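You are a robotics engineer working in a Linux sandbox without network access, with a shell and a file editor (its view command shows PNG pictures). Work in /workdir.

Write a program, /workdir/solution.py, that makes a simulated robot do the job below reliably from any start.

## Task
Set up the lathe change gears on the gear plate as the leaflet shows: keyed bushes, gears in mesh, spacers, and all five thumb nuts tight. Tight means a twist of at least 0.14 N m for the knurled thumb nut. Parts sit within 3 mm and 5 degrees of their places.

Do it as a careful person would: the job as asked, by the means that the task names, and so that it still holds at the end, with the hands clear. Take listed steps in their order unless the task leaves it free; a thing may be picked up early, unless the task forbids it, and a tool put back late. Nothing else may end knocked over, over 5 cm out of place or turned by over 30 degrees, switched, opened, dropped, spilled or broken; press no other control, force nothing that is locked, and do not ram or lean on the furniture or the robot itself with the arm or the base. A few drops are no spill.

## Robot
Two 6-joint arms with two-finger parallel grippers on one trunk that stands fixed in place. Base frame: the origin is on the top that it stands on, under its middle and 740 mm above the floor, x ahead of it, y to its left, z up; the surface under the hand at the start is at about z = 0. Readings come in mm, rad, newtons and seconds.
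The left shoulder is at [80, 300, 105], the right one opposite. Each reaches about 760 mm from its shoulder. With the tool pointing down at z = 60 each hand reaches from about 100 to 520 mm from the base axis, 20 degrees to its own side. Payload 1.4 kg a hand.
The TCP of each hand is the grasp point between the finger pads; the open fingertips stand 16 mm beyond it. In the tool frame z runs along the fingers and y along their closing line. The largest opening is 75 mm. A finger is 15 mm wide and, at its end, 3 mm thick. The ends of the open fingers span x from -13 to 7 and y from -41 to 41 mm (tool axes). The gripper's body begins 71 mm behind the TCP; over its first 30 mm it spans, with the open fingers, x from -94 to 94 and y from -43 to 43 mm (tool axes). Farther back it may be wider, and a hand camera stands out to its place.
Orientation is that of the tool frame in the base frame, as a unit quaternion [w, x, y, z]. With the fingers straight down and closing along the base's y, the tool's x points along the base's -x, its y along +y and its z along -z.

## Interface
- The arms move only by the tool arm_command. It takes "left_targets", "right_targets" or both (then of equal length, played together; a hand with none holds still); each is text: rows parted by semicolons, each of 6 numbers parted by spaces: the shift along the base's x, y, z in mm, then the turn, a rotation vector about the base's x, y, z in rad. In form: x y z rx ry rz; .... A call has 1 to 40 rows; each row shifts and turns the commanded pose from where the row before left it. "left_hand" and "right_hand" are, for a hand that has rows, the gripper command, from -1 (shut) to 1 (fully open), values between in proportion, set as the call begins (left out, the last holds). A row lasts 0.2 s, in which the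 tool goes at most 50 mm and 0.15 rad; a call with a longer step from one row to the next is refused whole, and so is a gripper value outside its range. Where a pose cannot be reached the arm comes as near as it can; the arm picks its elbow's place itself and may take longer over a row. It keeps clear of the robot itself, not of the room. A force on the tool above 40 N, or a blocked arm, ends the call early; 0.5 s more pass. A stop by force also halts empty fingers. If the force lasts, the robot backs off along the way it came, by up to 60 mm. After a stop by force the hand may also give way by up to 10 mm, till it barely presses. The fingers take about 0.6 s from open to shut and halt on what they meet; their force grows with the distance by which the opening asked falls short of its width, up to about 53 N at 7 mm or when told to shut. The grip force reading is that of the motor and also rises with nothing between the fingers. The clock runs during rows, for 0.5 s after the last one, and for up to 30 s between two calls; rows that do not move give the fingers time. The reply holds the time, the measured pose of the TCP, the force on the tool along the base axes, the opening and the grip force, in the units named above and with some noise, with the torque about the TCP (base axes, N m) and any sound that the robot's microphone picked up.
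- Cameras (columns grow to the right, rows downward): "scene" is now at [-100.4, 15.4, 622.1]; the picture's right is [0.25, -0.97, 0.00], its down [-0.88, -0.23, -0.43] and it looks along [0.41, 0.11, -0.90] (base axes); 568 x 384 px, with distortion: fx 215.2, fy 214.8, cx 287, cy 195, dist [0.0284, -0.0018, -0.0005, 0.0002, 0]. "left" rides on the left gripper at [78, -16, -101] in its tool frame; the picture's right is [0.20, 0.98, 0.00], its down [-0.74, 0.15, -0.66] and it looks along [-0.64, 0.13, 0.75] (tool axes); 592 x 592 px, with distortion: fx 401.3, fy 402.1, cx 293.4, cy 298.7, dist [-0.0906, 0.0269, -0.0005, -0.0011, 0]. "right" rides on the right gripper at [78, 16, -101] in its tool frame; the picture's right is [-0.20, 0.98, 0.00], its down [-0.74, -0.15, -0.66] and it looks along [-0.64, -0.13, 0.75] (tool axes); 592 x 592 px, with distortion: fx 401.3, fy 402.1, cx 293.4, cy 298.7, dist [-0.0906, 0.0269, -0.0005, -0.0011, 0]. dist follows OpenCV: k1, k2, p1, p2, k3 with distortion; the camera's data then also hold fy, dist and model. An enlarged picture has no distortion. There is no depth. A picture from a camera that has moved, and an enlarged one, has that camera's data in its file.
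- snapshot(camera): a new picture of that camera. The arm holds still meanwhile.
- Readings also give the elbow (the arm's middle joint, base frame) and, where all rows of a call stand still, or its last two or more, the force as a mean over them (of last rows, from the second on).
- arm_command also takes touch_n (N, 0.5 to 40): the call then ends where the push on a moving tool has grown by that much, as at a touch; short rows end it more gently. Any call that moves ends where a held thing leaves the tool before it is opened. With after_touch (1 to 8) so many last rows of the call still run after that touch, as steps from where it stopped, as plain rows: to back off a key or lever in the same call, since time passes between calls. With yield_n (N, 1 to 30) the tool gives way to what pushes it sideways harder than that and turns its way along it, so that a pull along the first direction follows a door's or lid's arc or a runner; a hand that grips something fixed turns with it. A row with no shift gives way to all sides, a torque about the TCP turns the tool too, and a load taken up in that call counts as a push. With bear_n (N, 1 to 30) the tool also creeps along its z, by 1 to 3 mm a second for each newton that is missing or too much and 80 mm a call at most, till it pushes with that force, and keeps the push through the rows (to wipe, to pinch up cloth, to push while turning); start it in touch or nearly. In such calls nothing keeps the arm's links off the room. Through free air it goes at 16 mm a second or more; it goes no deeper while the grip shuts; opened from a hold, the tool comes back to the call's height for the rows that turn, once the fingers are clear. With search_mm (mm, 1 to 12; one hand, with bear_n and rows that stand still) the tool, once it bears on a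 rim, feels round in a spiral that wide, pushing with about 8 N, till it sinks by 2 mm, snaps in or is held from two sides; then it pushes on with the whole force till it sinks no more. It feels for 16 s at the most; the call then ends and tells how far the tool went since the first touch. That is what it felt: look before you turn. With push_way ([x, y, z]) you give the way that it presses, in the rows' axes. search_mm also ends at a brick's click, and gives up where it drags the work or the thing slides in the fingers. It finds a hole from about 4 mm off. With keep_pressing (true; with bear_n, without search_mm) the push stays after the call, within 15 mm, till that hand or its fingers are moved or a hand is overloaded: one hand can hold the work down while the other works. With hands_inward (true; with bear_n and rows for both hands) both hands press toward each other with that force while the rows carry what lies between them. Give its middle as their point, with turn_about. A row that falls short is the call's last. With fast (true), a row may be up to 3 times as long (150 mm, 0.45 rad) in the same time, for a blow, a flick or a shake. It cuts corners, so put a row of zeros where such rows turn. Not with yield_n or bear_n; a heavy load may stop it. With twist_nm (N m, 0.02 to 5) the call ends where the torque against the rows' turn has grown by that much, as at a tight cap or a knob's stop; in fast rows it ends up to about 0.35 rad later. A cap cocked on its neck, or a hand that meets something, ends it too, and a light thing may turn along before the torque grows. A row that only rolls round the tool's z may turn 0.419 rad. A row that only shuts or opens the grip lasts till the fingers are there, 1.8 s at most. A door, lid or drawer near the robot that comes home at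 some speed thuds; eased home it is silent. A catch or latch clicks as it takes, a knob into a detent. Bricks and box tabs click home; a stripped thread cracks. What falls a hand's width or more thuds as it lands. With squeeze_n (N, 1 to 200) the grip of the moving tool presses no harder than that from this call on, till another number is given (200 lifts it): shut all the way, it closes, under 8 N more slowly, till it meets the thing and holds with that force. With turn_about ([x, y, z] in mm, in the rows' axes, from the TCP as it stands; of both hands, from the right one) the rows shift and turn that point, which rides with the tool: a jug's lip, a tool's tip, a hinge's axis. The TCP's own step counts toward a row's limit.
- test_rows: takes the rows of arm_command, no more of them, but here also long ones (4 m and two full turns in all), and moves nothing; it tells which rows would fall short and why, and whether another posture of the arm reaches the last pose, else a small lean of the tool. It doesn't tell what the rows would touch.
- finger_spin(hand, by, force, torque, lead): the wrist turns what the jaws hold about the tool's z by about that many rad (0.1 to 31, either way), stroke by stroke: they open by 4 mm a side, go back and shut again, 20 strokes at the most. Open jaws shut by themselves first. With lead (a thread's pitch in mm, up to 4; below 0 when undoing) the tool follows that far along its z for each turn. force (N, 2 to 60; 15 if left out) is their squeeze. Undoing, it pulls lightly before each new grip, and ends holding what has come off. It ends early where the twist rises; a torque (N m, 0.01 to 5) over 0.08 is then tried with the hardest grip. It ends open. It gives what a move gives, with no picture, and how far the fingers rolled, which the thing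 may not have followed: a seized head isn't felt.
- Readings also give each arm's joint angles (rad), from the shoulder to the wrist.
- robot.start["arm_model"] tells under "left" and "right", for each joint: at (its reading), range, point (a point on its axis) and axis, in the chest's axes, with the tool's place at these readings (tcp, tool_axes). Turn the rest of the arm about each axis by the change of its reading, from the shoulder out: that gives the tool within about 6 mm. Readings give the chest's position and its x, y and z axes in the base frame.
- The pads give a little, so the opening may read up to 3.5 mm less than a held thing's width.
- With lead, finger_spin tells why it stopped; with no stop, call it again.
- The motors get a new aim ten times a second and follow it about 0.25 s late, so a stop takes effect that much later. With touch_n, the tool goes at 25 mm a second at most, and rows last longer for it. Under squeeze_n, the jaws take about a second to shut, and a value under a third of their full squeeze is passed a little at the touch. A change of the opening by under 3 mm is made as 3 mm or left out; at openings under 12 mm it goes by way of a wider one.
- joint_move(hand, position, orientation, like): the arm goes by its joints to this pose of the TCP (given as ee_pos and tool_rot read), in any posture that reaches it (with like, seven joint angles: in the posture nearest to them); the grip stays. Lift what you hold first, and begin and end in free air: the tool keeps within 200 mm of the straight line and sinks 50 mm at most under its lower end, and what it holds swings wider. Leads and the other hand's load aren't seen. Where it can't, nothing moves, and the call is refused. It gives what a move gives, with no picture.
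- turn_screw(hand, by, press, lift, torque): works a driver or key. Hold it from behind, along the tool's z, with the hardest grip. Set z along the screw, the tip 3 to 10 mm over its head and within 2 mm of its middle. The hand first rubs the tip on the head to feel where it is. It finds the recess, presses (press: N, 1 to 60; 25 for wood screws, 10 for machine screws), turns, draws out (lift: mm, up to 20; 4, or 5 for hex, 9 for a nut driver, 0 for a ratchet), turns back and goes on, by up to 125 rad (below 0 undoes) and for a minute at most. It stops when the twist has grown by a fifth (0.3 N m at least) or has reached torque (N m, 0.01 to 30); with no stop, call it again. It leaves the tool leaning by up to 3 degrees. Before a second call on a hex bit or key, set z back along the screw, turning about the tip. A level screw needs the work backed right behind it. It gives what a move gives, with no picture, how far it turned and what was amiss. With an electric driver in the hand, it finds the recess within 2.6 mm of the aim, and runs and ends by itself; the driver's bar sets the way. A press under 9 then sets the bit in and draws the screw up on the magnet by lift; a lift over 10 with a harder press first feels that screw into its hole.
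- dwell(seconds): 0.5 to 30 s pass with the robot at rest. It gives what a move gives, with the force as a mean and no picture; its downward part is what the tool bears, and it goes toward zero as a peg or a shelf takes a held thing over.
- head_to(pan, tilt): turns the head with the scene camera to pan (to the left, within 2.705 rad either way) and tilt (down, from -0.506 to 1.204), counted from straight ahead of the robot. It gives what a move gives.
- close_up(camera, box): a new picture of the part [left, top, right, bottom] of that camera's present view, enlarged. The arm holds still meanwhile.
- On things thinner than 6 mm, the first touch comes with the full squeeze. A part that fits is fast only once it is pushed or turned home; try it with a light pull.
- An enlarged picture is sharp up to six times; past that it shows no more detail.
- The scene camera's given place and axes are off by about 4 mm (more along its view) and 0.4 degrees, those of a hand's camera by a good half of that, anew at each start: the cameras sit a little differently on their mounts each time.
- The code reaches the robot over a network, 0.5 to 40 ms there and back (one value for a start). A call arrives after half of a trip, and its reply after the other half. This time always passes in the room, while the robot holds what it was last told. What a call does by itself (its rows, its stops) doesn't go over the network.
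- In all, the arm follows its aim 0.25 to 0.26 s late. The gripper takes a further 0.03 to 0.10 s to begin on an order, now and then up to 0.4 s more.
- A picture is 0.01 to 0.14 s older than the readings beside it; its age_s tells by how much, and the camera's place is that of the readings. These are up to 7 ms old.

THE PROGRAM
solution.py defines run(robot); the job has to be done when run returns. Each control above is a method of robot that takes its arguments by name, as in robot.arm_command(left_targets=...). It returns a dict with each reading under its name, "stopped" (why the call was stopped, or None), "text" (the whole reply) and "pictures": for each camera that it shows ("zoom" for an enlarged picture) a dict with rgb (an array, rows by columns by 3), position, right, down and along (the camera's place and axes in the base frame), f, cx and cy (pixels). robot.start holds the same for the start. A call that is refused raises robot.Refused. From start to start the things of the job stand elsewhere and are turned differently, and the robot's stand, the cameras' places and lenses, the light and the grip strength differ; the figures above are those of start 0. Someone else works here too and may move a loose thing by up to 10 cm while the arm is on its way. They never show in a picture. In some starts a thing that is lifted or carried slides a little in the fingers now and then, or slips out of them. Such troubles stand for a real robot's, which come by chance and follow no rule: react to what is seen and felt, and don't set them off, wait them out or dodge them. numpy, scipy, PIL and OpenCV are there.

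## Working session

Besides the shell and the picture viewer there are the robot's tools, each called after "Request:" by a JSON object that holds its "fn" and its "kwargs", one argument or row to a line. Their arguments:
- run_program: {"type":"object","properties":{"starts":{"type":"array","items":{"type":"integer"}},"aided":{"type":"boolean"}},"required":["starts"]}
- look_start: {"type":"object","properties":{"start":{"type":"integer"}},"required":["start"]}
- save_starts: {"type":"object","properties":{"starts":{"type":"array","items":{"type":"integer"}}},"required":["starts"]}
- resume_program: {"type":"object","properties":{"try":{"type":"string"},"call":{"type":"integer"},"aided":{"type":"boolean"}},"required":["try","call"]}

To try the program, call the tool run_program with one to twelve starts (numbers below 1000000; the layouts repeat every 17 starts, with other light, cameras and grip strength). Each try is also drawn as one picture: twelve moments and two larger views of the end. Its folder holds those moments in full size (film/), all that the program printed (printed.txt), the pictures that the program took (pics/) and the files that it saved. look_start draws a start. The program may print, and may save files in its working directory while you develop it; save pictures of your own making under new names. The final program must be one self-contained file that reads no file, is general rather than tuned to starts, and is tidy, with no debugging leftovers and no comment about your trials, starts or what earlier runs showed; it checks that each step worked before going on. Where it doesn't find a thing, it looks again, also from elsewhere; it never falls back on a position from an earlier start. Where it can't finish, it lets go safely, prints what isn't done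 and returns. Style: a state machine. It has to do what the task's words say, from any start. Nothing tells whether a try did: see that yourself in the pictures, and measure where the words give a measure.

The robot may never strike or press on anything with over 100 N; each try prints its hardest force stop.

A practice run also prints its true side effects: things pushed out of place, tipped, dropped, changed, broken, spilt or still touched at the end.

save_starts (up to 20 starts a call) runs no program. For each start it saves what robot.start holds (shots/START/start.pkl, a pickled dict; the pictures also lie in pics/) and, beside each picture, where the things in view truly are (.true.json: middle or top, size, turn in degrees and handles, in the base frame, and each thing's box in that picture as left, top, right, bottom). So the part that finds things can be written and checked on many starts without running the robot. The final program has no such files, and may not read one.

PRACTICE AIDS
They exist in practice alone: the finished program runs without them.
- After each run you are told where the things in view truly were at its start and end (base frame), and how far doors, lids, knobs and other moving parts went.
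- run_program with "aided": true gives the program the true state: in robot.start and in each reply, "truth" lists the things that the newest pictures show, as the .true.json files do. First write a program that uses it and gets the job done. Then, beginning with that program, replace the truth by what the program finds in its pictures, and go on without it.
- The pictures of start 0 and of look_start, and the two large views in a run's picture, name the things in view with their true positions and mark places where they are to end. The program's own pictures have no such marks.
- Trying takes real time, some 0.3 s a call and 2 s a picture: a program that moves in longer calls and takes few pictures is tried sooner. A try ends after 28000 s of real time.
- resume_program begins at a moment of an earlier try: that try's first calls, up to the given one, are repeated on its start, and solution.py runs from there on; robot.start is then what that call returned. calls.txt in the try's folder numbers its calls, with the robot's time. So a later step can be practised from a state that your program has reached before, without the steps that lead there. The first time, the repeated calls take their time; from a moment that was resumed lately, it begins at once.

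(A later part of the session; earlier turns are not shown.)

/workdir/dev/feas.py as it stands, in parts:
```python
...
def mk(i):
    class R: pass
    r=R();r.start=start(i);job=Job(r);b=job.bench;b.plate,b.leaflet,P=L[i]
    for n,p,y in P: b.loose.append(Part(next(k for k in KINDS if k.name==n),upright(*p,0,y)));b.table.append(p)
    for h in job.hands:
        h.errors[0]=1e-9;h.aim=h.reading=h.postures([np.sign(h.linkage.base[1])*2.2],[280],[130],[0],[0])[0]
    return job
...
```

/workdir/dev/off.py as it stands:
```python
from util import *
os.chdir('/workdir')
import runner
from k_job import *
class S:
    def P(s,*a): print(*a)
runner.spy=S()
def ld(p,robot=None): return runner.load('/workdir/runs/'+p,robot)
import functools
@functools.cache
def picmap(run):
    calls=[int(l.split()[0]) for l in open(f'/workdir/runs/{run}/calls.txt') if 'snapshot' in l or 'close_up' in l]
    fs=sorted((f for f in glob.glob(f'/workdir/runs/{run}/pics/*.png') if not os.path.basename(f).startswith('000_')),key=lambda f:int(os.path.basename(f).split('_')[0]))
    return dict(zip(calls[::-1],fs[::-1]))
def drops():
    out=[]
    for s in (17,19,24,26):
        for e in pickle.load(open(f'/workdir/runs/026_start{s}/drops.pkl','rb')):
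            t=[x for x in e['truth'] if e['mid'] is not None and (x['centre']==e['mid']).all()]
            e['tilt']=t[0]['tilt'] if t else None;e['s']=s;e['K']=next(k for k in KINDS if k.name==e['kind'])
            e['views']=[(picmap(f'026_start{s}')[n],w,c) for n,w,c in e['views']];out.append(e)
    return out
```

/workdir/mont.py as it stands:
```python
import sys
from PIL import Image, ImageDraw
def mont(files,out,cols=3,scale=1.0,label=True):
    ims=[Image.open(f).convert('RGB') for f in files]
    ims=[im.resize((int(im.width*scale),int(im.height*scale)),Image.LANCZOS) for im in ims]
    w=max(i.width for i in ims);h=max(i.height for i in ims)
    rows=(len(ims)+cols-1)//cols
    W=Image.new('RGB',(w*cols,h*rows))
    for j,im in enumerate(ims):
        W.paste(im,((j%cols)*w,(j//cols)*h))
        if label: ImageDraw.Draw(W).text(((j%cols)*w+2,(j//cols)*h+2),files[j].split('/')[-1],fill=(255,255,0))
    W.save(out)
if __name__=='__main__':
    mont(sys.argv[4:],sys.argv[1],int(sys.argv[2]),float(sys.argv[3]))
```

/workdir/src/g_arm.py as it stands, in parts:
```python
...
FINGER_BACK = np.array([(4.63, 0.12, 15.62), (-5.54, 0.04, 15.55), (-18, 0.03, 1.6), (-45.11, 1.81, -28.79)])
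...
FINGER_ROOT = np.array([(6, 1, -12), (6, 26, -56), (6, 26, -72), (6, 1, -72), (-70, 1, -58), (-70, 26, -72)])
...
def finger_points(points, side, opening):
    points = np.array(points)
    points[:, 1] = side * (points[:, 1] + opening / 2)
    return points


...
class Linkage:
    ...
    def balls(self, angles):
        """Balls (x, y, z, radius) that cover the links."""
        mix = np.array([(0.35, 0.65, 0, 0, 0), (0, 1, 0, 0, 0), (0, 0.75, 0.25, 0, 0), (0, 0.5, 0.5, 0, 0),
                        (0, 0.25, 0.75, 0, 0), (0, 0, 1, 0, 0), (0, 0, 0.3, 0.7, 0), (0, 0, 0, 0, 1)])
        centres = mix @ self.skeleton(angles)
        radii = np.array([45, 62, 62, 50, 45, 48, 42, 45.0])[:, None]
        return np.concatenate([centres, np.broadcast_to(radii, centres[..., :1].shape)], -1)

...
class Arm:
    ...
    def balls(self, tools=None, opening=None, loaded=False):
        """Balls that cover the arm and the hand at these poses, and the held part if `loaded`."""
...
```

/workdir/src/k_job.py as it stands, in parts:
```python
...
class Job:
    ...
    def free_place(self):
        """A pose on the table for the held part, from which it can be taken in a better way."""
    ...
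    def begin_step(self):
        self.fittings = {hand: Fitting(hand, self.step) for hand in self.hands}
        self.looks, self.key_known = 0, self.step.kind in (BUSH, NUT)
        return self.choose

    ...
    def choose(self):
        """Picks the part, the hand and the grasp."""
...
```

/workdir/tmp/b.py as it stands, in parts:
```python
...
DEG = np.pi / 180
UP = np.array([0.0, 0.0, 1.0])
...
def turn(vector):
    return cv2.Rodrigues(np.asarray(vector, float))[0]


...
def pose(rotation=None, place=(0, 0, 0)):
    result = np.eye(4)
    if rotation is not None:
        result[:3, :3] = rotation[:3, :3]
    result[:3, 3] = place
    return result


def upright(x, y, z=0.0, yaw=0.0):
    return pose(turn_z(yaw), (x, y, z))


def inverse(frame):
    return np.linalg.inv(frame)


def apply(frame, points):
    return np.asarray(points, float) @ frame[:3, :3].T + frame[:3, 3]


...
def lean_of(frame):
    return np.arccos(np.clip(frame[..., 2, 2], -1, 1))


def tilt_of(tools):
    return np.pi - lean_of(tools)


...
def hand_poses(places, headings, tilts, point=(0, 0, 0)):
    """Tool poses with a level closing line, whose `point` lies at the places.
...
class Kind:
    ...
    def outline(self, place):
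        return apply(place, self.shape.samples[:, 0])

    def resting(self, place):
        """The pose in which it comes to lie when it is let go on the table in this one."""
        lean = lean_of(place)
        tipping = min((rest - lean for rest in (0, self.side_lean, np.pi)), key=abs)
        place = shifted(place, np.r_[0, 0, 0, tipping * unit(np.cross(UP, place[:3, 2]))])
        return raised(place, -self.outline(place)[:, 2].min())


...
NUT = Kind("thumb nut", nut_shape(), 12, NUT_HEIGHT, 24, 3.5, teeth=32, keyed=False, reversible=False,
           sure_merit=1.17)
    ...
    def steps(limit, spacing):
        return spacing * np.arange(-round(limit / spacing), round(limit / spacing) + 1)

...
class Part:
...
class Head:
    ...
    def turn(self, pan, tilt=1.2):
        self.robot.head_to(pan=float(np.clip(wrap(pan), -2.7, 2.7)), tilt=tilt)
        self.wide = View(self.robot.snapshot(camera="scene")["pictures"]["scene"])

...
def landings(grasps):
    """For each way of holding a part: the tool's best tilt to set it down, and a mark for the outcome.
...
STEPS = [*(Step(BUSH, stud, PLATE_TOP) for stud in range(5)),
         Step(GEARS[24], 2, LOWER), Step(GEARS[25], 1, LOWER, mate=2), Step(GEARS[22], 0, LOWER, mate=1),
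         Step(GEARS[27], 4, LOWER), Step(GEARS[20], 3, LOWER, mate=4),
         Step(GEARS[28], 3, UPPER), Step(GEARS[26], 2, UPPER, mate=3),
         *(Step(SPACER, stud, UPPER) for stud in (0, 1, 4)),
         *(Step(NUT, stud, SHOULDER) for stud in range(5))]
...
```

Request:
{"fn": "run_program", "kwargs": {
  "starts": [342,343,344,345,346,348,351,354,355,356]
}}

```text
start 342: the program ran to its end; ended at 2801 s after 1537 calls; force stops 0; side effects: none; picture: runs/032_start342/film.png
truly, at the start (base frame, mm): keyed bush middle [490.0, -434.0, 14.0], turned -59.0 degrees; change gear middle [140.0, 168.0, 6.0], turned -45.0 degrees; gear spacer middle [809.0, -327.0, 6.0], turned -53.0 degrees; keyed bush middle [521.0, -241.0, 14.0], turned -98.0 degrees; change gear middle [104.0, -27.0, 6.0], turned -13.0 degrees; change gear middle [205.0, -208.0, 6.0], turned 7.0 degrees; change gear middle [146.0, -123.0, 6.0], turned -47.0 degrees; keyed bush middle [295.0, -248.0, 14.0], turned 142.0 degrees; change gear middle [10.0, 158.0, 6.0], turned 131.0 degrees; change gear middle [224.0, 45.0, 6.0], turned 40.0 degrees; keyed bush middle [649.0, -516.0, 14.0], turned 67.0 degrees; change gear middle [308.0, 198.0, 6.0], turned -141.0 degrees; gear spacer middle [634.0, -231.0, 6.0], turned 110.0 degrees; knurled thumb nut middle [383.0, -16.0, 8.0], turned -165.0 degrees; knurled thumb nut middle [622.0, -376.0, 8.0], turned 17.0 degrees; knurled thumb nut middle [443.0, -44.0, 8.0], turned 174.0 degrees
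truly, at the end (base frame, mm): keyed bush middle [339.0, -136.0, 36.0], turned 138.0 degrees; change gear middle [279.0, -75.0, 32.0], turned -22.0 degrees; gear spacer middle [404.0, -204.0, 43.0], turned 102.0 degrees; keyed bush middle [388.0, -159.0, 36.0], turned 72.0 degrees; change gear middle [323.0, -91.0, 32.0], turned 141.0 degrees; gear spacer middle [323.0, -91.0, 43.0], turned 141.0 degrees; keyed bush middle [323.0, -91.0, 36.0], turned 140.0 degrees; change gear middle [340.0, -137.0, 32.0], turned 138.0 degrees; change gear middle [339.0, -137.0, 43.0], turned 138.0 degrees; keyed bush middle [278.0, -75.0, 36.0], turned -22.0 degrees; change gear middle [389.0, -160.0, 43.0], turned 75.0 degrees; keyed bush middle [404.0, -204.0, 36.0], turned 102.0 degrees; change gear middle [404.0, -204.0, 32.0], turned 103.0 degrees; gear spacer middle [278.0, -75.0, 43.0], turned -24.0 degrees; knurled thumb nut middle [322.0, -91.0, 57.0], turned -170.0 degrees; knurled thumb nut middle [404.0, -204.0, 57.0], turned 78.0 degrees
The gear train is set up.

start 343: the program ran to its end; ended at 2775 s after 1552 calls; force stops 0; side effects: none; picture: runs/032_start343/film.png
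truly, at the start (base frame, mm): keyed bush middle [525.0, -108.0, 14.0], turned -72.0 degrees; change gear middle [-95.0, 56.0, 6.0], turned 114.0 degrees; gear spacer middle [715.0, -283.0, 6.0], turned 25.0 degrees; keyed bush middle [540.0, -337.0, 14.0], turned -29.0 degrees; change gear middle [117.0, -162.0, 6.0], turned 47.0 degrees; gear spacer middle [498.0, -419.0, 6.0], turned 132.0 degrees; change gear middle [47.0, 155.0, 6.0], turned 28.0 degrees; change gear middle [392.0, -101.0, 6.0], turned 163.0 degrees; keyed bush middle [334.0, -381.0, 14.0], turned 114.0 degrees; change gear middle [325.0, -39.0, 6.0], turned 75.0 degrees; change gear middle [287.0, 167.0, 6.0], turned -77.0 degrees; keyed bush middle [672.0, -381.0, 14.0], turned -150.0 degrees; change gear middle [160.0, 7.0, 6.0], turned -145.0 degrees; gear spacer middle [500.0, -155.0, 6.0], turned -137.0 degrees; knurled thumb nut middle [462.0, -56.0, 8.0], turned 135.0 degrees; knurled thumb nut middle [181.0, -220.0, 8.0], turned 165.0 degrees
truly, at the end (base frame, mm): keyed bush middle [304.0, -172.0, 36.0], turned 100.0 degrees; change gear middle [243.0, -110.0, 32.0], turned 149.0 degrees; gear spacer middle [369.0, -239.0, 43.0], turned 88.0 degrees; keyed bush middle [353.0, -195.0, 36.0], turned 131.0 degrees; change gear middle [287.0, -125.0, 32.0], turned 119.0 degrees; gear spacer middle [243.0, -110.0, 43.0], turned 152.0 degrees; keyed bush middle [287.0, -126.0, 36.0], turned 120.0 degrees; change gear middle [304.0, -172.0, 32.0], turned 102.0 degrees; change gear middle [304.0, -173.0, 43.0], turned 102.0 degrees; keyed bush middle [243.0, -110.0, 36.0], turned 152.0 degrees; change gear middle [353.0, -195.0, 32.0], turned 134.0 degrees; change gear middle [353.0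, -195.0, 43.0], turned 134.0 degrees; keyed bush middle [369.0, -239.0, 36.0], turned 87.0 degrees; change gear middle [369.0, -239.0, 32.0], turned 86.0 degrees; gear spacer middle [288.0, -126.0, 43.0], turned 121.0 degrees; knurled thumb nut middle [304.0, -172.0, 57.0], turned 123.0 degrees
Setback: the keyed bush is not where it was
Setback: the right arm did not get through: stopped in row 5 (right hand): the held thing left the tool; the commanded pose is now the measured one
The gear train is set up.

start 344: the program ran to its end; ended at 2918 s after 1604 calls; force stops 0; side effects: none; picture: runs/032_start344/film.png
truly, at the start (base frame, mm): keyed bush middle [51.0, 60.0, 14.0], turned -170.0 degrees; change gear middle [750.0, 365.0, 6.0], turned 174.0 degrees; gear spacer middle [164.0, 196.0, 6.0], turned -114.0 degrees; keyed bush middle [366.0, 74.0, 14.0], turned 146.0 degrees; change gear middle [570.0, 353.0, 6.0], turned -3.0 degrees; gear spacer middle [409.0, 137.0, 6.0], turned 98.0 degrees; keyed bush middle [195.0, 273.0, 14.0], turned 60.0 degrees; change gear middle [620.0, 185.0, 6.0], turned -100.0 degrees; change gear middle [300.0, 323.0, 6.0], turned 77.0 degrees; keyed bush middle [203.0, 11.0, 14.0], turned -152.0 degrees; change gear middle [429.0, 532.0, 6.0], turned -111.0 degrees; change gear middle [372.0, 403.0, 6.0], turned 3.0 degrees; keyed bush middle [178.0, 74.0, 14.0], turned -23.0 degrees; change gear middle [692.0, 533.0, 6.0], turned 54.0 degrees; gear spacer middle [146.0, -199.0, 6.0], turned -14.0 degrees; knurled thumb nut middle [17.0, -80.0, 8.0], turned -108.0 degrees
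truly, at the end (base frame, mm): change gear middle [385.0, 251.0, 32.0], turned -116.0 degrees; gear spacer middle [385.0, 252.0, 43.0], turned -119.0 degrees; change gear middle [369.0, 207.0, 32.0], turned -105.0 degrees; gear spacer middle [369.0, 207.0, 43.0], turned -103.0 degrees; change gear middle [323.0, 191.0, 32.0], turned 89.0 degrees; change gear middle [323.0, 191.0, 43.0], turned 89.0 degrees; change gear middle [300.0, 142.0, 43.0], turned 87.0 degrees; change gear middle [256.0, 126.0, 32.0], turned 49.0 degrees; gear spacer middle [256.0, 126.0, 43.0], turned 49.0 degrees; knurled thumb nut middle [256.0, 126.0, 57.0], turned 17.0 degrees; knurled thumb nut middle [323.0, 191.0, 57.0], turned 89.0 degrees; knurled thumb nut middle [369.0, 208.0, 57.0], turned 13.0 degrees; knurled thumb nut middle [385.0, 252.0, 57.0], turned -108.0 degrees; knurled thumb nut middle [300.0, 142.0, 57.0], turned -73.0 degrees
Setback: the gear 22 is not where it was
The gear train is set up.

start 345: the program ran to its end; ended at 2495 s after 1427 calls; force stops 0; side effects: none; picture: runs/032_start345/film.png
truly, at the start (base frame, mm): keyed bush middle [220.0, -189.0, 14.0], turned -91.0 degrees; change gear middle [363.0, 609.0, 6.0], turned 32.0 degrees; gear spacer middle [180.0, -329.0, 6.0], turned -32.0 degrees; keyed bush middle [361.0, 200.0, 14.0], turned -39.0 degrees; change gear middle [254.0, 618.0, 6.0], turned 88.0 degrees; gear spacer middle [169.0, 216.0, 6.0], turned -111.0 degrees; keyed bush middle [132.0, -97.0, 14.0], turned 42.0 degrees; change gear middle [443.0, 494.0, 6.0], turned 162.0 degrees; change gear middle [101.0, 436.0, 6.0], turned -46.0 degrees; keyed bush middle [88.0, -4.0, 14.0], turned -161.0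 degrees; change gear middle [87.0, 533.0, 6.0], turned -123.0 degrees; keyed bush middle [462.0, -120.0, 14.0], turned -60.0 degrees; change gear middle [379.0, 339.0, 6.0], turned 95.0 degrees; gear spacer middle [236.0, -92.0, 6.0], turned -153.0 degrees; knurled thumb nut middle [81.0, -159.0, 8.0], turned -101.0 degrees; knurled thumb nut middle [138.0, 78.0, 8.0], turned 35.0 degrees
truly, at the end (base frame, mm): change gear middle [244.0, 301.0, 32.0], turned 177.0 degrees; gear spacer middle [264.0, 258.0, 43.0], turned -160.0 degrees; change gear middle [264.0, 258.0, 32.0], turned -163.0 degrees; gear spacer middle [242.0, 120.0, 43.0], turned -21.0 degrees; change gear middle [243.0, 213.0, 32.0], turned 17.0 degrees; change gear middle [243.0, 214.0, 43.0], turned 17.0 degrees; change gear middle [262.0, 163.0, 43.0], turned -131.0 degrees; change gear middle [242.0, 120.0, 32.0], turned -21.0 degrees; gear spacer middle [244.0, 301.0, 43.0], turned 180.0 degrees; knurled thumb nut middle [262.0, 163.0, 57.0], turned -62.0 degrees; knurled thumb nut middle [244.0, 300.0, 57.0], turned -64.0 degrees; knurled thumb nut middle [243.0, 213.0, 57.0], turned 70.0 degrees; knurled thumb nut middle [264.0, 258.0, 57.0], turned -109.0 degrees; knurled thumb nut middle [242.0, 120.0, 57.0], turned -92.0 degrees
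Setback: the thumb nut is not where it was
The gear train is set up.

start 346: the program ran to its end; ended at 2872 s after 1535 calls; force stops 0; side effects: none; picture: runs/032_start346/film.png
truly, at the start (base frame, mm): keyed bush middle [402.0, 70.0, 14.0], turned 141.0 degrees; gear spacer middle [394.0, -200.0, 6.0], turned 138.0 degrees; keyed bush middle [460.0, 70.0, 14.0], turned 111.0 degrees; change gear middle [151.0, 526.0, 6.0], turned 177.0 degrees; gear spacer middle [258.0, -87.0, 6.0], turned -75.0 degrees; keyed bush middle [326.0, -291.0, 14.0], turned 49.0 degrees; change gear middle [94.0, 430.0, 6.0], turned 11.0 degrees; change gear middle [381.0, 404.0, 6.0], turned -18.0 degrees; keyed bush middle [75.0, 74.0, 14.0], turned 113.0 degrees; change gear middle [455.0, 491.0, 6.0], turned 34.0 degrees; change gear middle [520.0, 395.0, 6.0], turned -73.0 degrees; keyed bush middle [93.0, -132.0, 14.0], turned 12.0 degrees; change gear middle [436.0, 170.0, 6.0], turned -166.0 degrees; gear spacer middle [384.0, -26.0, 6.0], turned 16.0 degrees; knurled thumb nut middle [324.0, -164.0, 8.0], turned -75.0 degrees; knurled thumb nut middle [241.0, -240.0, 8.0], turned -120.0 degrees
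truly, at the end (base frame, mm): change gear middle [294.0, 251.0, 32.0], turned -137.0 degrees; gear spacer middle [292.0, 70.0, 43.0], turned -54.0 degrees; change gear middle [314.0, 208.0, 32.0], turned 85.0 degrees; gear spacer middle [294.0, 251.0, 43.0], turned -139.0 degrees; change gear middle [293.0, 163.0, 32.0], turned -136.0 degrees; change gear middle [294.0, 164.0, 43.0], turned -135.0 degrees; change gear middle [312.0, 112.0, 43.0], turned 87.0 degrees; change gear middle [292.0, 70.0, 32.0], turned -54.0 degrees; gear spacer middle [314.0, 208.0, 43.0], turned 82.0 degrees; knurled thumb nut middle [314.0, 208.0, 57.0], turned 140.0 degrees; knurled thumb nut middle [294.0, 250.0, 57.0], turned 57.0 degrees; knurled thumb nut middle [292.0, 70.0, 57.0], turned 137.0 degrees; knurled thumb nut middle [293.0, 163.0, 57.0], turned 152.0 degrees; knurled thumb nut middle [312.0, 113.0, 57.0], turned -4.0 degrees
Setback: the fingers don't get down round the keyed bush
The gear train is set up.

start 348: the program ran to its end; ended at 2845 s after 1520 calls; force stops 0; side effects: none; picture: runs/032_start348/film.png
truly, at the start (base frame, mm): keyed bush middle [398.0, -231.0, 14.0], turned -74.0 degrees; gear spacer middle [254.0, -332.0, 6.0], turned -65.0 degrees; keyed bush middle [397.0, 9.0, 14.0], turned 54.0 degrees; change gear middle [468.0, 342.0, 6.0], turned -166.0 degrees; gear spacer middle [443.0, 107.0, 6.0], turned -32.0 degrees; keyed bush middle [375.0, -308.0, 14.0], turned -50.0 degrees; change gear middle [312.0, 543.0, 6.0], turned 121.0 degrees; change gear middle [145.0, 556.0, 6.0], turned 113.0 degrees; keyed bush middle [131.0, -183.0, 14.0], turned 175.0 degrees; change gear middle [425.0, 250.0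, 6.0], turned -175.0 degrees; change gear middle [430.0, 542.0, 6.0], turned -7.0 degrees; keyed bush middle [157.0, -50.0, 14.0], turned 34.0 degrees; change gear middle [309.0, 384.0, 6.0], turned 41.0 degrees; gear spacer middle [263.0, -269.0, 6.0], turned -177.0 degrees; knurled thumb nut middle [188.0, 253.0, 8.0], turned -149.0 degrees; knurled thumb nut middle [179.0, 89.0, 8.0], turned -46.0 degrees
truly, at the end (base frame, mm): keyed bush middle [292.0, 70.0, 36.0], turned -79.0 degrees; change gear middle [294.0, 250.0, 32.0], turned -116.0 degrees; gear spacer middle [314.0, 208.0, 43.0], turned 70.0 degrees; change gear middle [314.0, 208.0, 32.0], turned 66.0 degrees; gear spacer middle [294.0, 250.0, 43.0], turned -119.0 degrees; change gear middle [294.0, 163.0, 32.0], turned 48.0 degrees; change gear middle [293.0, 163.0, 43.0], turned 47.0 degrees; change gear middle [312.0, 113.0, 43.0], turned -121.0 degrees; change gear middle [292.0, 70.0, 32.0], turned -82.0 degrees; gear spacer middle [292.0, 70.0, 43.0], turned -80.0 degrees; knurled thumb nut middle [314.0, 208.0, 57.0], turned 26.0 degrees; knurled thumb nut middle [294.0, 250.0, 57.0], turned -157.0 degrees; knurled thumb nut middle [293.0, 163.0, 57.0], turned -103.0 degrees; knurled thumb nut middle [312.0, 113.0, 57.0], turned -132.0 degrees; knurled thumb nut middle [106.0, 50.0, 11.0], turned 46.0 degrees
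Setback: the left arm did not get through: stopped in row 6 (left hand): the held thing left the tool; the commanded pose is now the measured one
Setback: the right arm did not get through: stopped in row 6 (right hand): the held thing left the tool; the commanded pose is now the measured one
Setback: there is no free place for the thumb nut
Setback: there is no free place for the thumb nut
Setback: there is no free place for the thumb nut
Setback: there is no free place for the thumb nut
Setback: there is no free place for the thumb nut
Setback: there is no free place for the thumb nut
Setback: there is no free place for the thumb nut
Not done: thumb nut on stud 5

start 351: the program ran to its end; ended at 2534 s after 1446 calls; force stops 0; side effects: none; picture: runs/032_start351/film.png
truly, at the start (base frame, mm): keyed bush middle [352.0, 200.0, 14.0], turned 55.0 degrees; change gear middle [117.0, 485.0, 6.0], turned 155.0 degrees; gear spacer middle [328.0, -16.0, 6.0], turned 77.0 degrees; keyed bush middle [339.0, 125.0, 14.0], turned -8.0 degrees; change gear middle [388.0, 326.0, 6.0], turned -139.0 degrees; gear spacer middle [345.0, 41.0, 6.0], turned -135.0 degrees; keyed bush middle [307.0, -162.0, 14.0], turned 64.0 degrees; change gear middle [332.0, 452.0, 6.0], turned -176.0 degrees; keyed bush middle [103.0, 192.0, 14.0], turned -126.0 degrees; change gear middle [264.0, 506.0, 6.0], turned -88.0 degrees; change gear middle [529.0, 344.0, 6.0], turned -56.0 degrees; keyed bush middle [125.0, 15.0, 14.0], turned -55.0 degrees; change gear middle [388.0, 687.0, 6.0], turned 173.0 degrees; gear spacer middle [312.0, -89.0, 6.0], turned 9.0 degrees; knurled thumb nut middle [382.0, 141.0, 8.0], turned 175.0 degrees; knurled thumb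 nut middle [394.0, -319.0, 8.0], turned 5.0 degrees
truly, at the end (base frame, mm): change gear middle [244.0, 301.0, 32.0], turned -15.0 degrees; gear spacer middle [264.0, 257.0, 43.0], turned -51.0 degrees; change gear middle [264.0, 258.0, 32.0], turned -51.0 degrees; gear spacer middle [244.0, 300.0, 43.0], turned -14.0 degrees; change gear middle [243.0, 213.0, 32.0], turned -54.0 degrees; change gear middle [243.0, 213.0, 43.0], turned -55.0 degrees; keyed bush middle [242.0, 120.0, 36.0], turned 73.0 degrees; change gear middle [262.0, 162.0, 43.0], turned -168.0 degrees; change gear middle [242.0, 120.0, 32.0], turned 73.0 degrees; gear spacer middle [242.0, 120.0, 43.0], turned 74.0 degrees; knurled thumb nut middle [264.0, 258.0, 57.0], turned 39.0 degrees; knurled thumb nut middle [242.0, 120.0, 57.0], turned 127.0 degrees; knurled thumb nut middle [244.0, 300.0, 57.0], turned 13.0 degrees; knurled thumb nut middle [262.0, 163.0, 57.0], turned 166.0 degrees; knurled thumb nut middle [243.0, 213.0, 57.0], turned 164.0 degrees
Setback: the keyed bush is not where it was
The gear train is set up.

start 354: the program ran to its end; ended at 2869 s after 1552 calls; force stops 0; side effects: none; picture: runs/032_start354/film.png
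truly, at the start (base frame, mm): keyed bush middle [181.0, 84.0, 14.0], turned -169.0 degrees; gear spacer middle [259.0, -305.0, 6.0], turned 136.0 degrees; keyed bush middle [417.0, 48.0, 14.0], turned -116.0 degrees; change gear middle [235.0, 661.0, 6.0], turned -142.0 degrees; gear spacer middle [368.0, -168.0, 6.0], turned 71.0 degrees; keyed bush middle [132.0, -55.0, 14.0], turned -56.0 degrees; change gear middle [398.0, 310.0, 6.0], turned 101.0 degrees; change gear middle [163.0, 546.0, 6.0], turned -87.0 degrees; keyed bush middle [369.0, -290.0, 14.0], turned 74.0 degrees; change gear middle [532.0, 455.0, 6.0], turned 58.0 degrees; change gear middle [424.0, 429.0, 6.0], turned 26.0 degrees; keyed bush middle [209.0, -133.0, 14.0], turned -168.0 degrees; gear spacer middle [136.0, 141.0, 6.0], turned 6.0 degrees; knurled thumb nut middle [192.0, 167.0, 8.0], turned -131.0 degrees; knurled thumb nut middle [374.0, -343.0, 8.0], turned -154.0 degrees; knurled thumb nut middle [445.0, -112.0, 8.0], turned -57.0 degrees
truly, at the end (base frame, mm): change gear middle [294.0, 251.0, 32.0], turned -116.0 degrees; gear spacer middle [314.0, 208.0, 43.0], turned 40.0 degrees; change gear middle [314.0, 208.0, 32.0], turned 38.0 degrees; gear spacer middle [292.0, 71.0, 43.0], turned 121.0 degrees; change gear middle [293.0, 163.0, 43.0], turned -103.0 degrees; keyed bush middle [292.0, 70.0, 36.0], turned 121.0 degrees; change gear middle [312.0, 113.0, 32.0], turned -142.0 degrees; change gear middle [312.0, 113.0, 43.0], turned -136.0 degrees; change gear middle [292.0, 71.0, 32.0], turned 119.0 degrees; gear spacer middle [294.0, 251.0, 43.0], turned -114.0 degrees; knurled thumb nut middle [294.0, 250.0, 57.0], turned 116.0 degrees; knurled thumb nut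 middle [293.0, 163.0, 57.0], turned 170.0 degrees; knurled thumb nut middle [105.0, 31.0, 11.0], turned 47.0 degrees; knurled thumb nut middle [312.0, 113.0, 57.0], turned 58.0 degrees; knurled thumb nut middle [314.0, 208.0, 57.0], turned -89.0 degrees
Setback: the keyed bush is not where it was
Setback: the left arm did not get through: stopped in row 6 (left hand): the held thing left the tool; the commanded pose is now the measured one
Setback: the right arm did not get through: stopped in row 5 (right hand): the held thing left the tool; the commanded pose is now the measured one
Setback: the left arm did not get through: stopped in row 11 (left hand): the held thing left the tool; the commanded pose is now the measured one
Setback: there is no free place for the thumb nut
Setback: there is no free place for the thumb nut
Setback: there is no free place for the thumb nut
Setback: there is no free place for the thumb nut
Setback: there is no free place for the thumb nut
Setback: there is no free place for the thumb nut
Setback: there is no free place for the thumb nut
Not done: thumb nut on stud 5

start 355: the program ran to its end; ended at 2555 s after 1440 calls; force stops 0; side effects: none; picture: runs/032_start355/film.png
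truly, at the start (base frame, mm): keyed bush middle [235.0, -374.0, 14.0], turned -169.0 degrees; gear spacer middle [264.0, -155.0, 6.0], turned -104.0 degrees; keyed bush middle [301.0, -233.0, 14.0], turned -130.0 degrees; change gear middle [194.0, 346.0, 6.0], turned -174.0 degrees; gear spacer middle [394.0, 43.0, 6.0], turned -77.0 degrees; keyed bush middle [426.0, 134.0, 14.0], turned 150.0 degrees; change gear middle [412.0, 378.0, 6.0], turned -15.0 degrees; change gear middle [401.0, 476.0, 6.0], turned 112.0 degrees; keyed bush middle [220.0, 33.0, 14.0], turned -135.0 degrees; change gear middle [133.0, 119.0, 6.0], turned 146.0 degrees; change gear middle [573.0, 375.0, 6.0], turned 172.0 degrees; keyed bush middle [98.0, 49.0, 14.0], turned -30.0 degrees; change gear middle [194.0, 635.0, 6.0], turned 109.0 degrees; gear spacer middle [508.0, -179.0, 6.0], turned -8.0 degrees; knurled thumb nut middle [417.0, 291.0, 8.0], turned -145.0 degrees; knurled thumb nut middle [325.0, -45.0, 8.0], turned 160.0 degrees
truly, at the end (base frame, mm): change gear middle [294.0, 251.0, 32.0], turned 67.0 degrees; gear spacer middle [314.0, 208.0, 43.0], turned 106.0 degrees; keyed bush middle [292.0, 70.0, 36.0], turned 142.0 degrees; change gear middle [314.0, 208.0, 32.0], turned 107.0 degrees; gear spacer middle [294.0, 251.0, 43.0], turned 67.0 degrees; change gear middle [293.0, 163.0, 32.0], turned 82.0 degrees; change gear middle [293.0, 163.0, 43.0], turned 81.0 degrees; change gear middle [312.0, 113.0, 43.0], turned -127.0 degrees; change gear middle [292.0, 70.0, 32.0], turned 143.0 degrees; gear spacer middle [291.0, 70.0, 43.0], turned 143.0 degrees; knurled thumb nut middle [314.0, 208.0, 57.0], turned -164.0 degrees; knurled thumb nut middle [293.0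, 163.0, 57.0], turned 27.0 degrees; knurled thumb nut middle [294.0, 251.0, 57.0], turned -66.0 degrees; knurled thumb nut middle [292.0, 70.0, 57.0], turned 133.0 degrees; knurled thumb nut middle [312.0, 113.0, 57.0], turned -92.0 degrees
The gear train is set up.

start 356: the program ran to its end; ended at 2516 s after 1385 calls; force stops 0; side effects: none; picture: runs/032_start356/film.png
truly, at the start (base frame, mm): keyed bush middle [434.0, 136.0, 14.0], turned -144.0 degrees; change gear middle [543.0, 338.0, 6.0], turned -5.0 degrees; gear spacer middle [160.0, -119.0, 6.0], turned 5.0 degrees; keyed bush middle [180.0, -5.0, 14.0], turned -170.0 degrees; change gear middle [489.0, 400.0, 6.0], turned 44.0 degrees; gear spacer middle [-12.0, -105.0, 6.0], turned 12.0 degrees; keyed bush middle [305.0, 301.0, 14.0], turned 97.0 degrees; change gear middle [499.0, 187.0, 6.0], turned 33.0 degrees; change gear middle [704.0, 443.0, 6.0], turned -153.0 degrees; keyed bush middle [169.0, 173.0, 14.0], turned 52.0 degrees; change gear middle [536.0, 467.0, 6.0], turned -97.0 degrees; change gear middle [348.0, 446.0, 6.0], turned -122.0 degrees; keyed bush middle [143.0, 244.0, 14.0], turned -34.0 degrees; gear spacer middle [316.0, 3.0, 6.0], turned 139.0 degrees; knurled thumb nut middle [131.0, 49.0, 8.0], turned 49.0 degrees; knurled thumb nut middle [79.0, -27.0, 8.0], turned -115.0 degrees
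truly, at the end (base frame, mm): change gear middle [385.0, 252.0, 32.0], turned -81.0 degrees; gear spacer middle [369.0, 208.0, 43.0], turned -109.0 degrees; change gear middle [369.0, 208.0, 32.0], turned -106.0 degrees; gear spacer middle [256.0, 126.0, 43.0], turned -168.0 degrees; change gear middle [322.0, 191.0, 32.0], turned 31.0 degrees; change gear middle [323.0, 191.0, 43.0], turned 31.0 degrees; change gear middle [300.0, 142.0, 43.0], turned -141.0 degrees; keyed bush middle [256.0, 126.0, 36.0], turned -169.0 degrees; change gear middle [256.0, 126.0, 32.0], turned -172.0 degrees; gear spacer middle [385.0, 253.0, 43.0], turned -85.0 degrees; knurled thumb nut middle [385.0, 252.0, 57.0], turned 176.0 degrees; knurled thumb nut middle [323.0, 191.0, 57.0], turned -54.0 degrees; knurled thumb nut middle [300.0, 142.0, 57.0], turned 32.0 degrees; knurled thumb nut middle [369.0, 208.0, 57.0], turned 135.0 degrees; knurled thumb nut middle [256.0, 126.0, 57.0], turned 118.0 degrees
Setback: the right arm did not get through: stopped in row 6 (right hand): the held thing left the tool; the commanded pose is now the measured one
The gear train is set up.
```

```bash
cd /workdir; for s in 348 354; do tail -32 runs/032_start$s/calls.txt | tr '\n' ';'; echo; done; for s in 348 354; do ls runs/032_start$s/pics/*.png | sort -t/ -k4 -n | tail -8; done > /tmp/l; python mont.py tmp/m2.png 4 0.7 $(cat /tmp/l); cat dev/stray.py dev/feas.py
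```

```text
1489 2791.3 s test_rows;1490 2794.3 s arm_command;1491 2794.3 s close_up;1492 2796.2 s arm_command;1493 2799.4 s arm_command;1494 2802.1 s arm_command;1495 2804.9 s arm_command;1496 2805.8 s arm_command;1497 2807.7 s arm_command;1498 2809.8 s arm_command;1499 2809.8 s test_rows;1500 2813.9 s arm_command;1501 2814.2 s test_rows;1502 2815.9 s arm_command;1503 2816.2 s test_rows;1504 2817.7 s arm_command;1505 2818.0 s test_rows;1506 2819.6 s arm_command;1507 2819.8 s test_rows;1508 2821.3 s arm_command;1509 2821.6 s test_rows;1510 2823.1 s arm_command;1511 2823.4 s test_rows;1512 2825.0 s arm_command;1513 2831.1 s arm_command;1514 2832.6 s arm_command;1515 2833.6 s arm_command;1516 2836.3 s arm_command;1517 2837.2 s arm_command;1518 2843.8 s arm_command;1519 2845.1 s head_to;1520 2845.2 s snapshot;
1521 2819.3 s close_up;1522 2820.4 s close_up;1523 2821.4 s test_rows;1524 2824.3 s arm_command;1525 2824.3 s close_up;1526 2826.2 s arm_command;1527 2829.3 s arm_command;1528 2830.3 s arm_command;1529 2832.2 s arm_command;1530 2833.9 s arm_command;1531 2833.9 s test_rows;1532 2838.0 s arm_command;1533 2838.2 s test_rows;1534 2839.8 s arm_command;1535 2840.1 s test_rows;1536 2841.6 s arm_command;1537 2841.8 s test_rows;1538 2843.3 s arm_command;1539 2843.7 s test_rows;1540 2845.2 s arm_command;1541 2845.4 s test_rows;1542 2846.9 s arm_command;1543 2847.2 s test_rows;1544 2848.7 s arm_command;1545 2854.9 s arm_command;1546 2856.5 s arm_command;1547 2857.4 s arm_command;1548 2860.1 s arm_command;1549 2861.0 s arm_command;1550 2867.3 s arm_command;1551 2868.5 s head_to;1552 2868.6 s snapshot;
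from off import *
def attitudes_old(kind):
    leans=[(0,1),(0.22,6),(0.44,12),(0.7,18),(1.05,24)]
    if kind is BUSH: leans+=[(1.4,30),(1.76,36),(np.pi,1)]
    elif kind is NUT: leans+=[(np.pi/2,30),(2.8,6),(np.pi,1)]
    else: leans+=[(1.56,30)]
    return np.array([turn(lean*np.r_[way,0]) for lean,count in leans for way in ring(1,count)])
def standing(kind,rot,mid): return pose(rot,mid-rot[:,2]*kind.height/2)
def about_middle(kind,frame,vec):
    mid=apply(frame,kind.height/2*UP)
    return standing(kind,turn(vec)@frame[:3,:3],mid)
def proposals(view,camera,kind,spot,reach,grain):
    g=[(kind.shape,I)]
    return sorted((seek(view,g,inverse(camera)@standing(kind,r,spot),reach,grain) for r in attitudes(kind)),key=lambda f:-f[0])
def refine(view,kind,frame,grain):
    g=[(kind.shape,I)]
    best=seek(view,g,frame,2,grain)
    for size in (1,1,0.5,0.5):
        for axis in range(4):
            f=best[1];mid=apply(f,kind.height/2*UP)
            for s in(-size,size):
                if axis<2: t=about_middle(kind,f,s*0.12*f[:3,axis])
                elif axis==2:
                    if not kind.teeth: continue
                    t=f@pose(turn_z(s*2/kind.teeth))
                else: t=shifted(f,s*0.03*mid)
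                best=max(best,seek(view,g,t,2,grain),key=lambda f:f[0])
    return best
def polish(view,kind,frame,reaches,lean=0.15,rise=15):
    g=[(kind.shape,I)]
    k=max(1.0,2.5*frame[2,3]/view.focal[0])
    fit=fit_pose([view],g,frame,[rise]*3+[lean,lean,0.1 if kind.teeth else 1e-4],np.maximum(reaches,0.3*k))
    fit.likeness=seek(view,g,fit.pose,0.1,0.3)[0]
    return fit
def good(e,W):
    K=e['K'];m=apply(W,K.height/2*UP)-e['mid'];l=lean_of(W)/DEG;t=e['tilt']
    if K not in(NUT,BUSH): t=min(t,180-t);l=min(l,180-l)
    return norm(m)<12 and abs(l-t)<8
def cases(which):
    for k,e in enumerate(drops()):
        if e['mid'] is not None and (e['tilt'] not in(0,180) or e['mid'][2]>20):
            for f,w,c in e['views']:
                if w==which: yield k,e,vw(f),c
def tiles():
    for k,e,v,c in cases('head'): yield k,e,v,c,e['at']*(1,1,0)
    for run,p,ns in (('025_start19',(532,-161,11),(1842,1852)),('025_start21',(286,86,33),(1850,1901,1904))):
        for n in ns:
            v=vw(f'runs/{run}/pics/{n}_zoom.png');yield n,dict(K=NUT,mid=np.array(p,float),tilt=90),v,v.pose,np.array(p)*(1,1,0)+(40,-55,0)
from off import *
L=pickle.load(open('tmp/layouts.pkl','rb'))
def mk(i):
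    class R: pass
    r=R();r.start=start(i);job=Job(r);b=job.bench;b.plate,b.leaflet,P=L[i]
    for n,p,y in P: b.loose.append(Part(next(k for k in KINDS if k.name==n),upright(*p,0,y)));b.table.append(p)
    for h in job.hands:
        h.errors[0]=1e-9;h.aim=h.reading=h.postures([np.sign(h.linkage.base[1])*2.2],[280],[130],[0],[0])[0]
    return job
if __name__=='__main__':
  for i in (map(int,sys.argv[1:]) if sys.argv[1:] else range(17)):
    job=mk(i);b=job.bench;ind=0;T=[]
    for p in b.loose:
        st=next(s for s in STEPS if s.kind is p.kind)
        b.stacks=[[Part(BUSH,STEPS[k].place(0))]*(p.kind is not BUSH) for k in range(5)]
        job.fittings={h:Fitting(h,st) for h in job.hands}
        q=min(job.takings(p),key=lambda o:o.effort);e,h,g,s=q.effort,q.hand,q.grasp,not q.stages;ind+=not s;msg=''
        if np.isfinite(e):
            t=time.time()
            try: h.route(drawn_back(p.pose@g,HOVER))
            except Setback: msg='NO ROUTE'
            T.append(time.time()-t)
        if e>9 or msg: print('\n ',p.kind.name,p.pose[:2,3].round(),'%.1f'%e,h.side,'tilt %.2f'%np.arcsin(-g[2,0]),'room %.0f'%h.room((p.pose@g)[None],p.kind.width+14,p)[0],[int(norm(p.pose[:2,3]-a.linkage.base)) for a in job.hands],msg)
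    for h in job.hands:
        h.errors[0]=0;V=h.viewpoints(raised(b.plate,PLATE_TOP)[:3,3],125,40)
        if len(V)<3: print('  views',h.side,len(V))
        else:
            try: h.route(V[np.argmin(abs(h.linkage.angles(V)[:,5])+3*V[:,2,2])])
            except Setback: print('  no calib route',h.side)
    print('^',i,ind,'%.1fs'%max(T),end='; ')
```

View /workdir/tmp/m2.png

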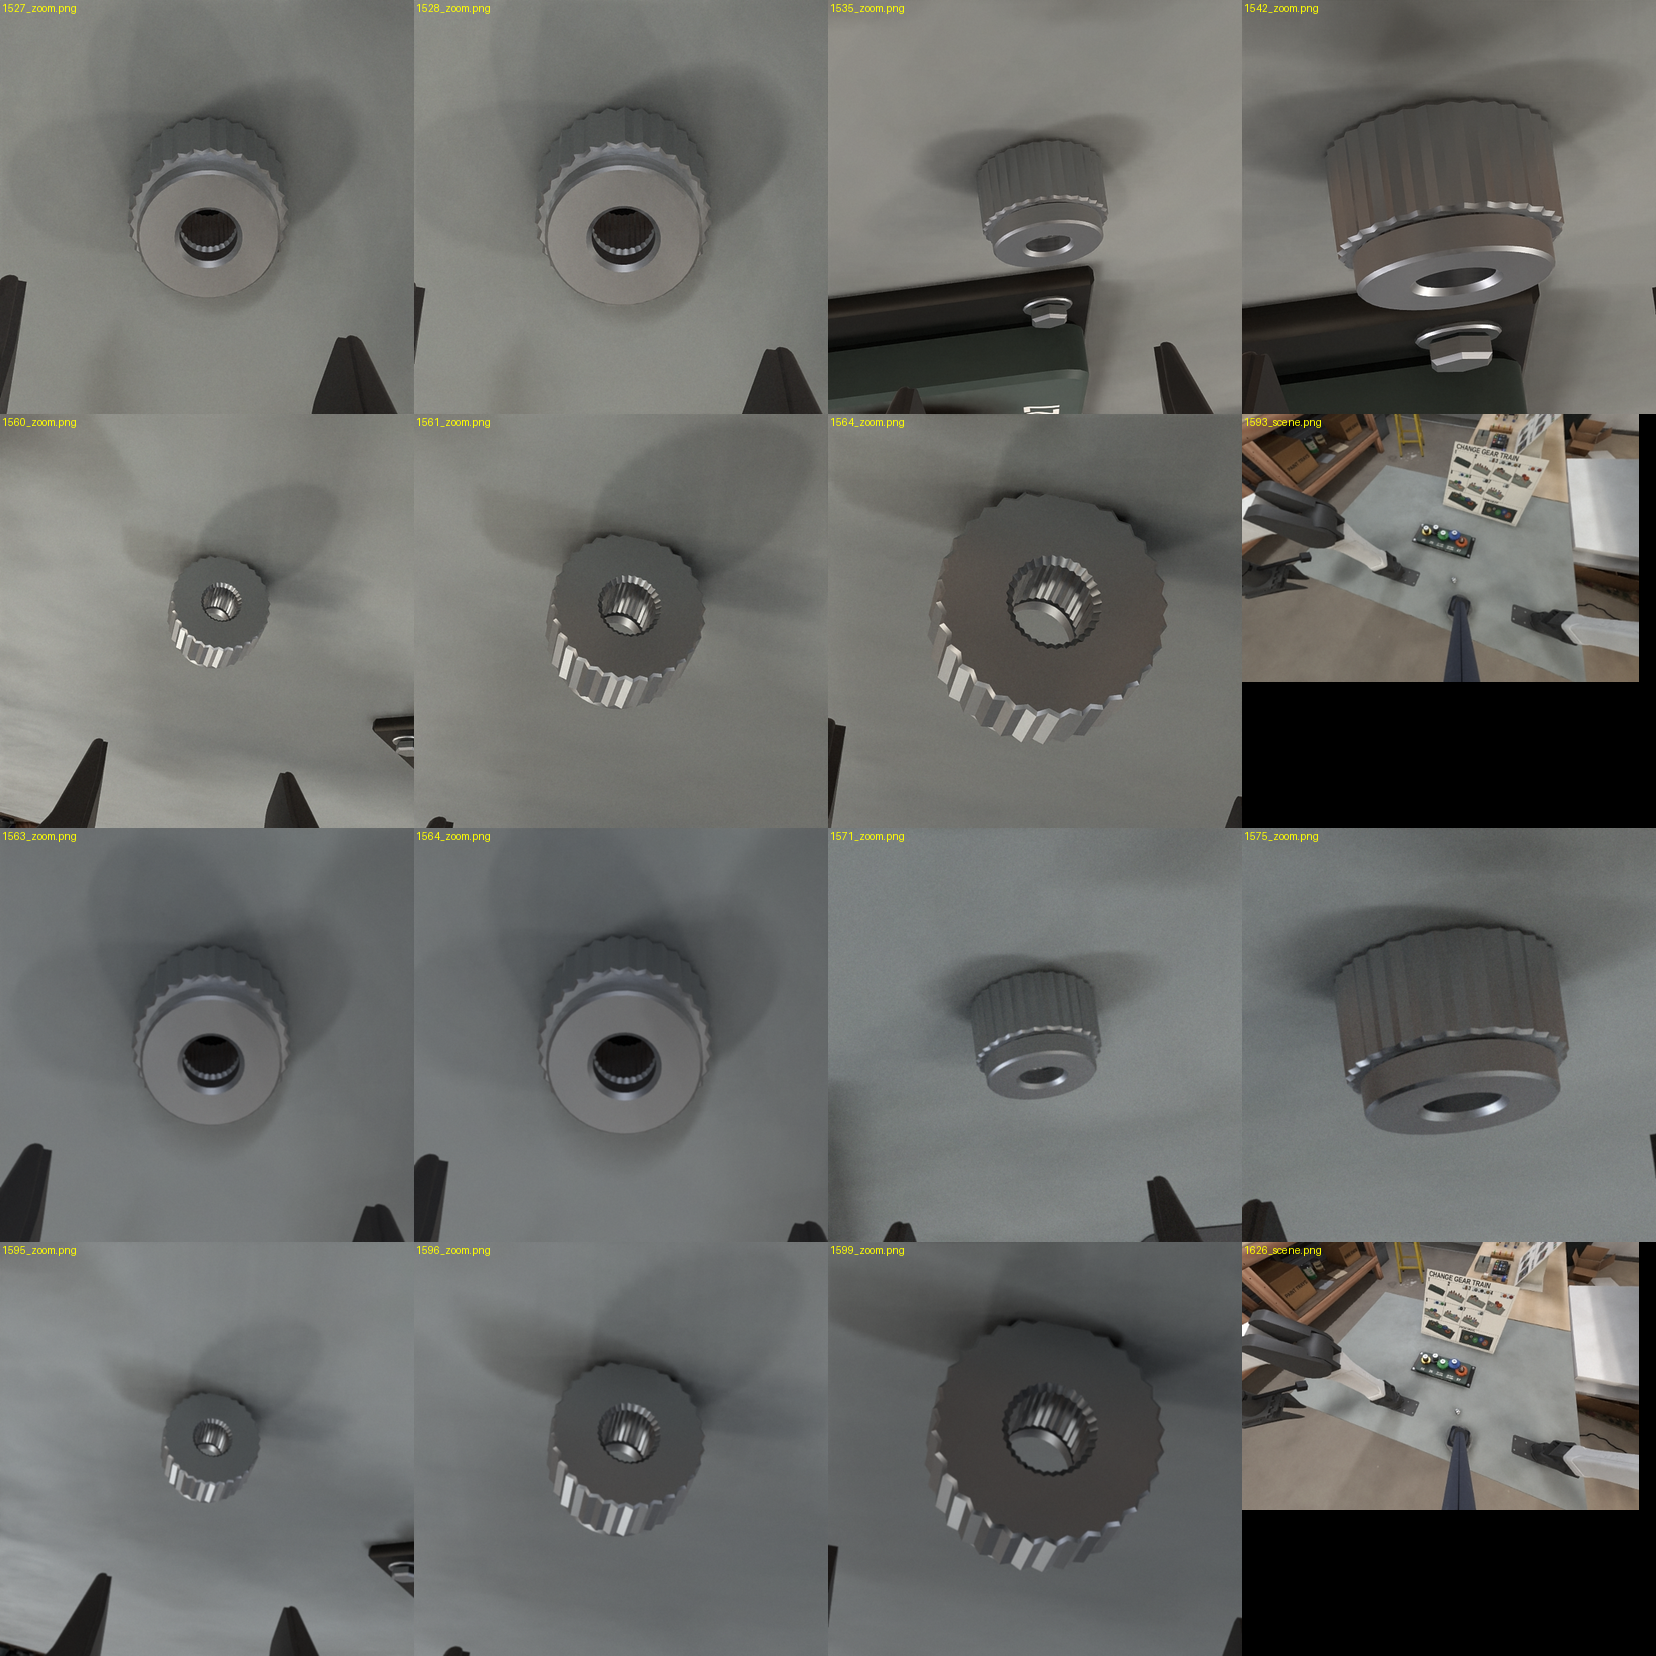

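```bash
cd /workdir/dev; cat > t_.py <<'EOF'
from feas import *
runner.spy.P=lambda *a:None
def setup(i,k):
    job=mk(i);b=job.bench;job.use=lambda h:setattr(job,'hand',h)
    for st in STEPS[:k]:
        b.stacks[st.stud].append(Part(st.kind,st.place(0)));job.steps.pop(0)
    for st in STEPS[:k+1]:
        p=next((p for p in b.loose if p.kind is st.kind),None)
        if p: b.loose.remove(p)
    job.begin_step();job.key_known=True
    return job
job=setup(8,19);b=job.bench
p=Part(NUT,NUT.resting(upright(200,30)@pose(turn((np.pi,0,0)))));b.loose.append(p)
for it in range(3):
    job.choose();q=job.plan;h=q.hand
    print(h.side,q.effort,q.stages,tilt_of(q.tool),p.middle,lean_of(p.pose)/DEG,landings(q.grasp[None]))
    if not q.stages: break
    b.loose.remove(p);h.held,h.hold,h.span=p,inverse(q.grasp),q.span
    (tilt,),_=landings(q.grasp[None])
    for t in (tilt,tilt*.93,tilt*.86,tilt*.8):
        att=pose(hand_poses(0*UP,0,t)@h.hold);low=np.vstack([NUT.outline(att),apply(att@q.grasp,FINGER_BACK[:3])])[:,2].min()
        tool=upright(300,-200,-low)@att@q.grasp;B=h.balls(tool,38)[:51];hh=np.where(B[:,3]>12,B[:,2]-B[:,3],99)
        print('   ',t,hh.min(),hh.argmin(),'root',min(apply(tool,finger_points(FINGER_ROOT,1,38))[:,2]))
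    place=job.free_place();p.pose=NUT.resting(place);b.loose.append(p);h.held=None
EOF
python t_.py; cd ..; grep -n "heights = np.where" -B3 runs/030_start55/src/g_arm.py; grep -h " aside" runs/0{28,29,30}_*/log.txt | awk '{print $NF}' | cut -c1-4 | sort | uniq -c
```

```text
left 15.70685006397175 2 0.7699999999999978 [200.   30.    7.5] 180.0 (array([-0.65]), array([2.12]))
    -0.65 1.9472220647051621 41 root 25.380880907691598
    -0.6045 6.863636535774241 20 root 30.05601532052173
    -0.559 11.730655835883276 20 root 34.66893700173787
    -0.52 15.855432510074117 20 root 36.4093201831314
left 4.543138639442911 1 0.5123889803846988 [296.25 486.5   11.97] 90.0 (array([0.75]), array([0.31]))
    0.7500000000000012 15.79075166052877 48 root 23.498182508186524
    0.6975000000000011 23.46472178341432 48 root 24.875764786962716
    0.645000000000001 31.007897312908092 48 root 26.184798985851984
    0.600000000000001 37.3536073316852 48 root 27.249529981593284
left 3.287251045755998 0 0.0 [300.  480.    7.5] 0.0 (array([0.]), array([0.]))
     47 0.0
      1 0.04
     10 0.14
      2 0.15
      4 0.29
      1 0.30
      2 0.44
      2 0.45
      1 0.50
     13 0.60
     17 0.64
     10 0.70
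     16 0.75
```

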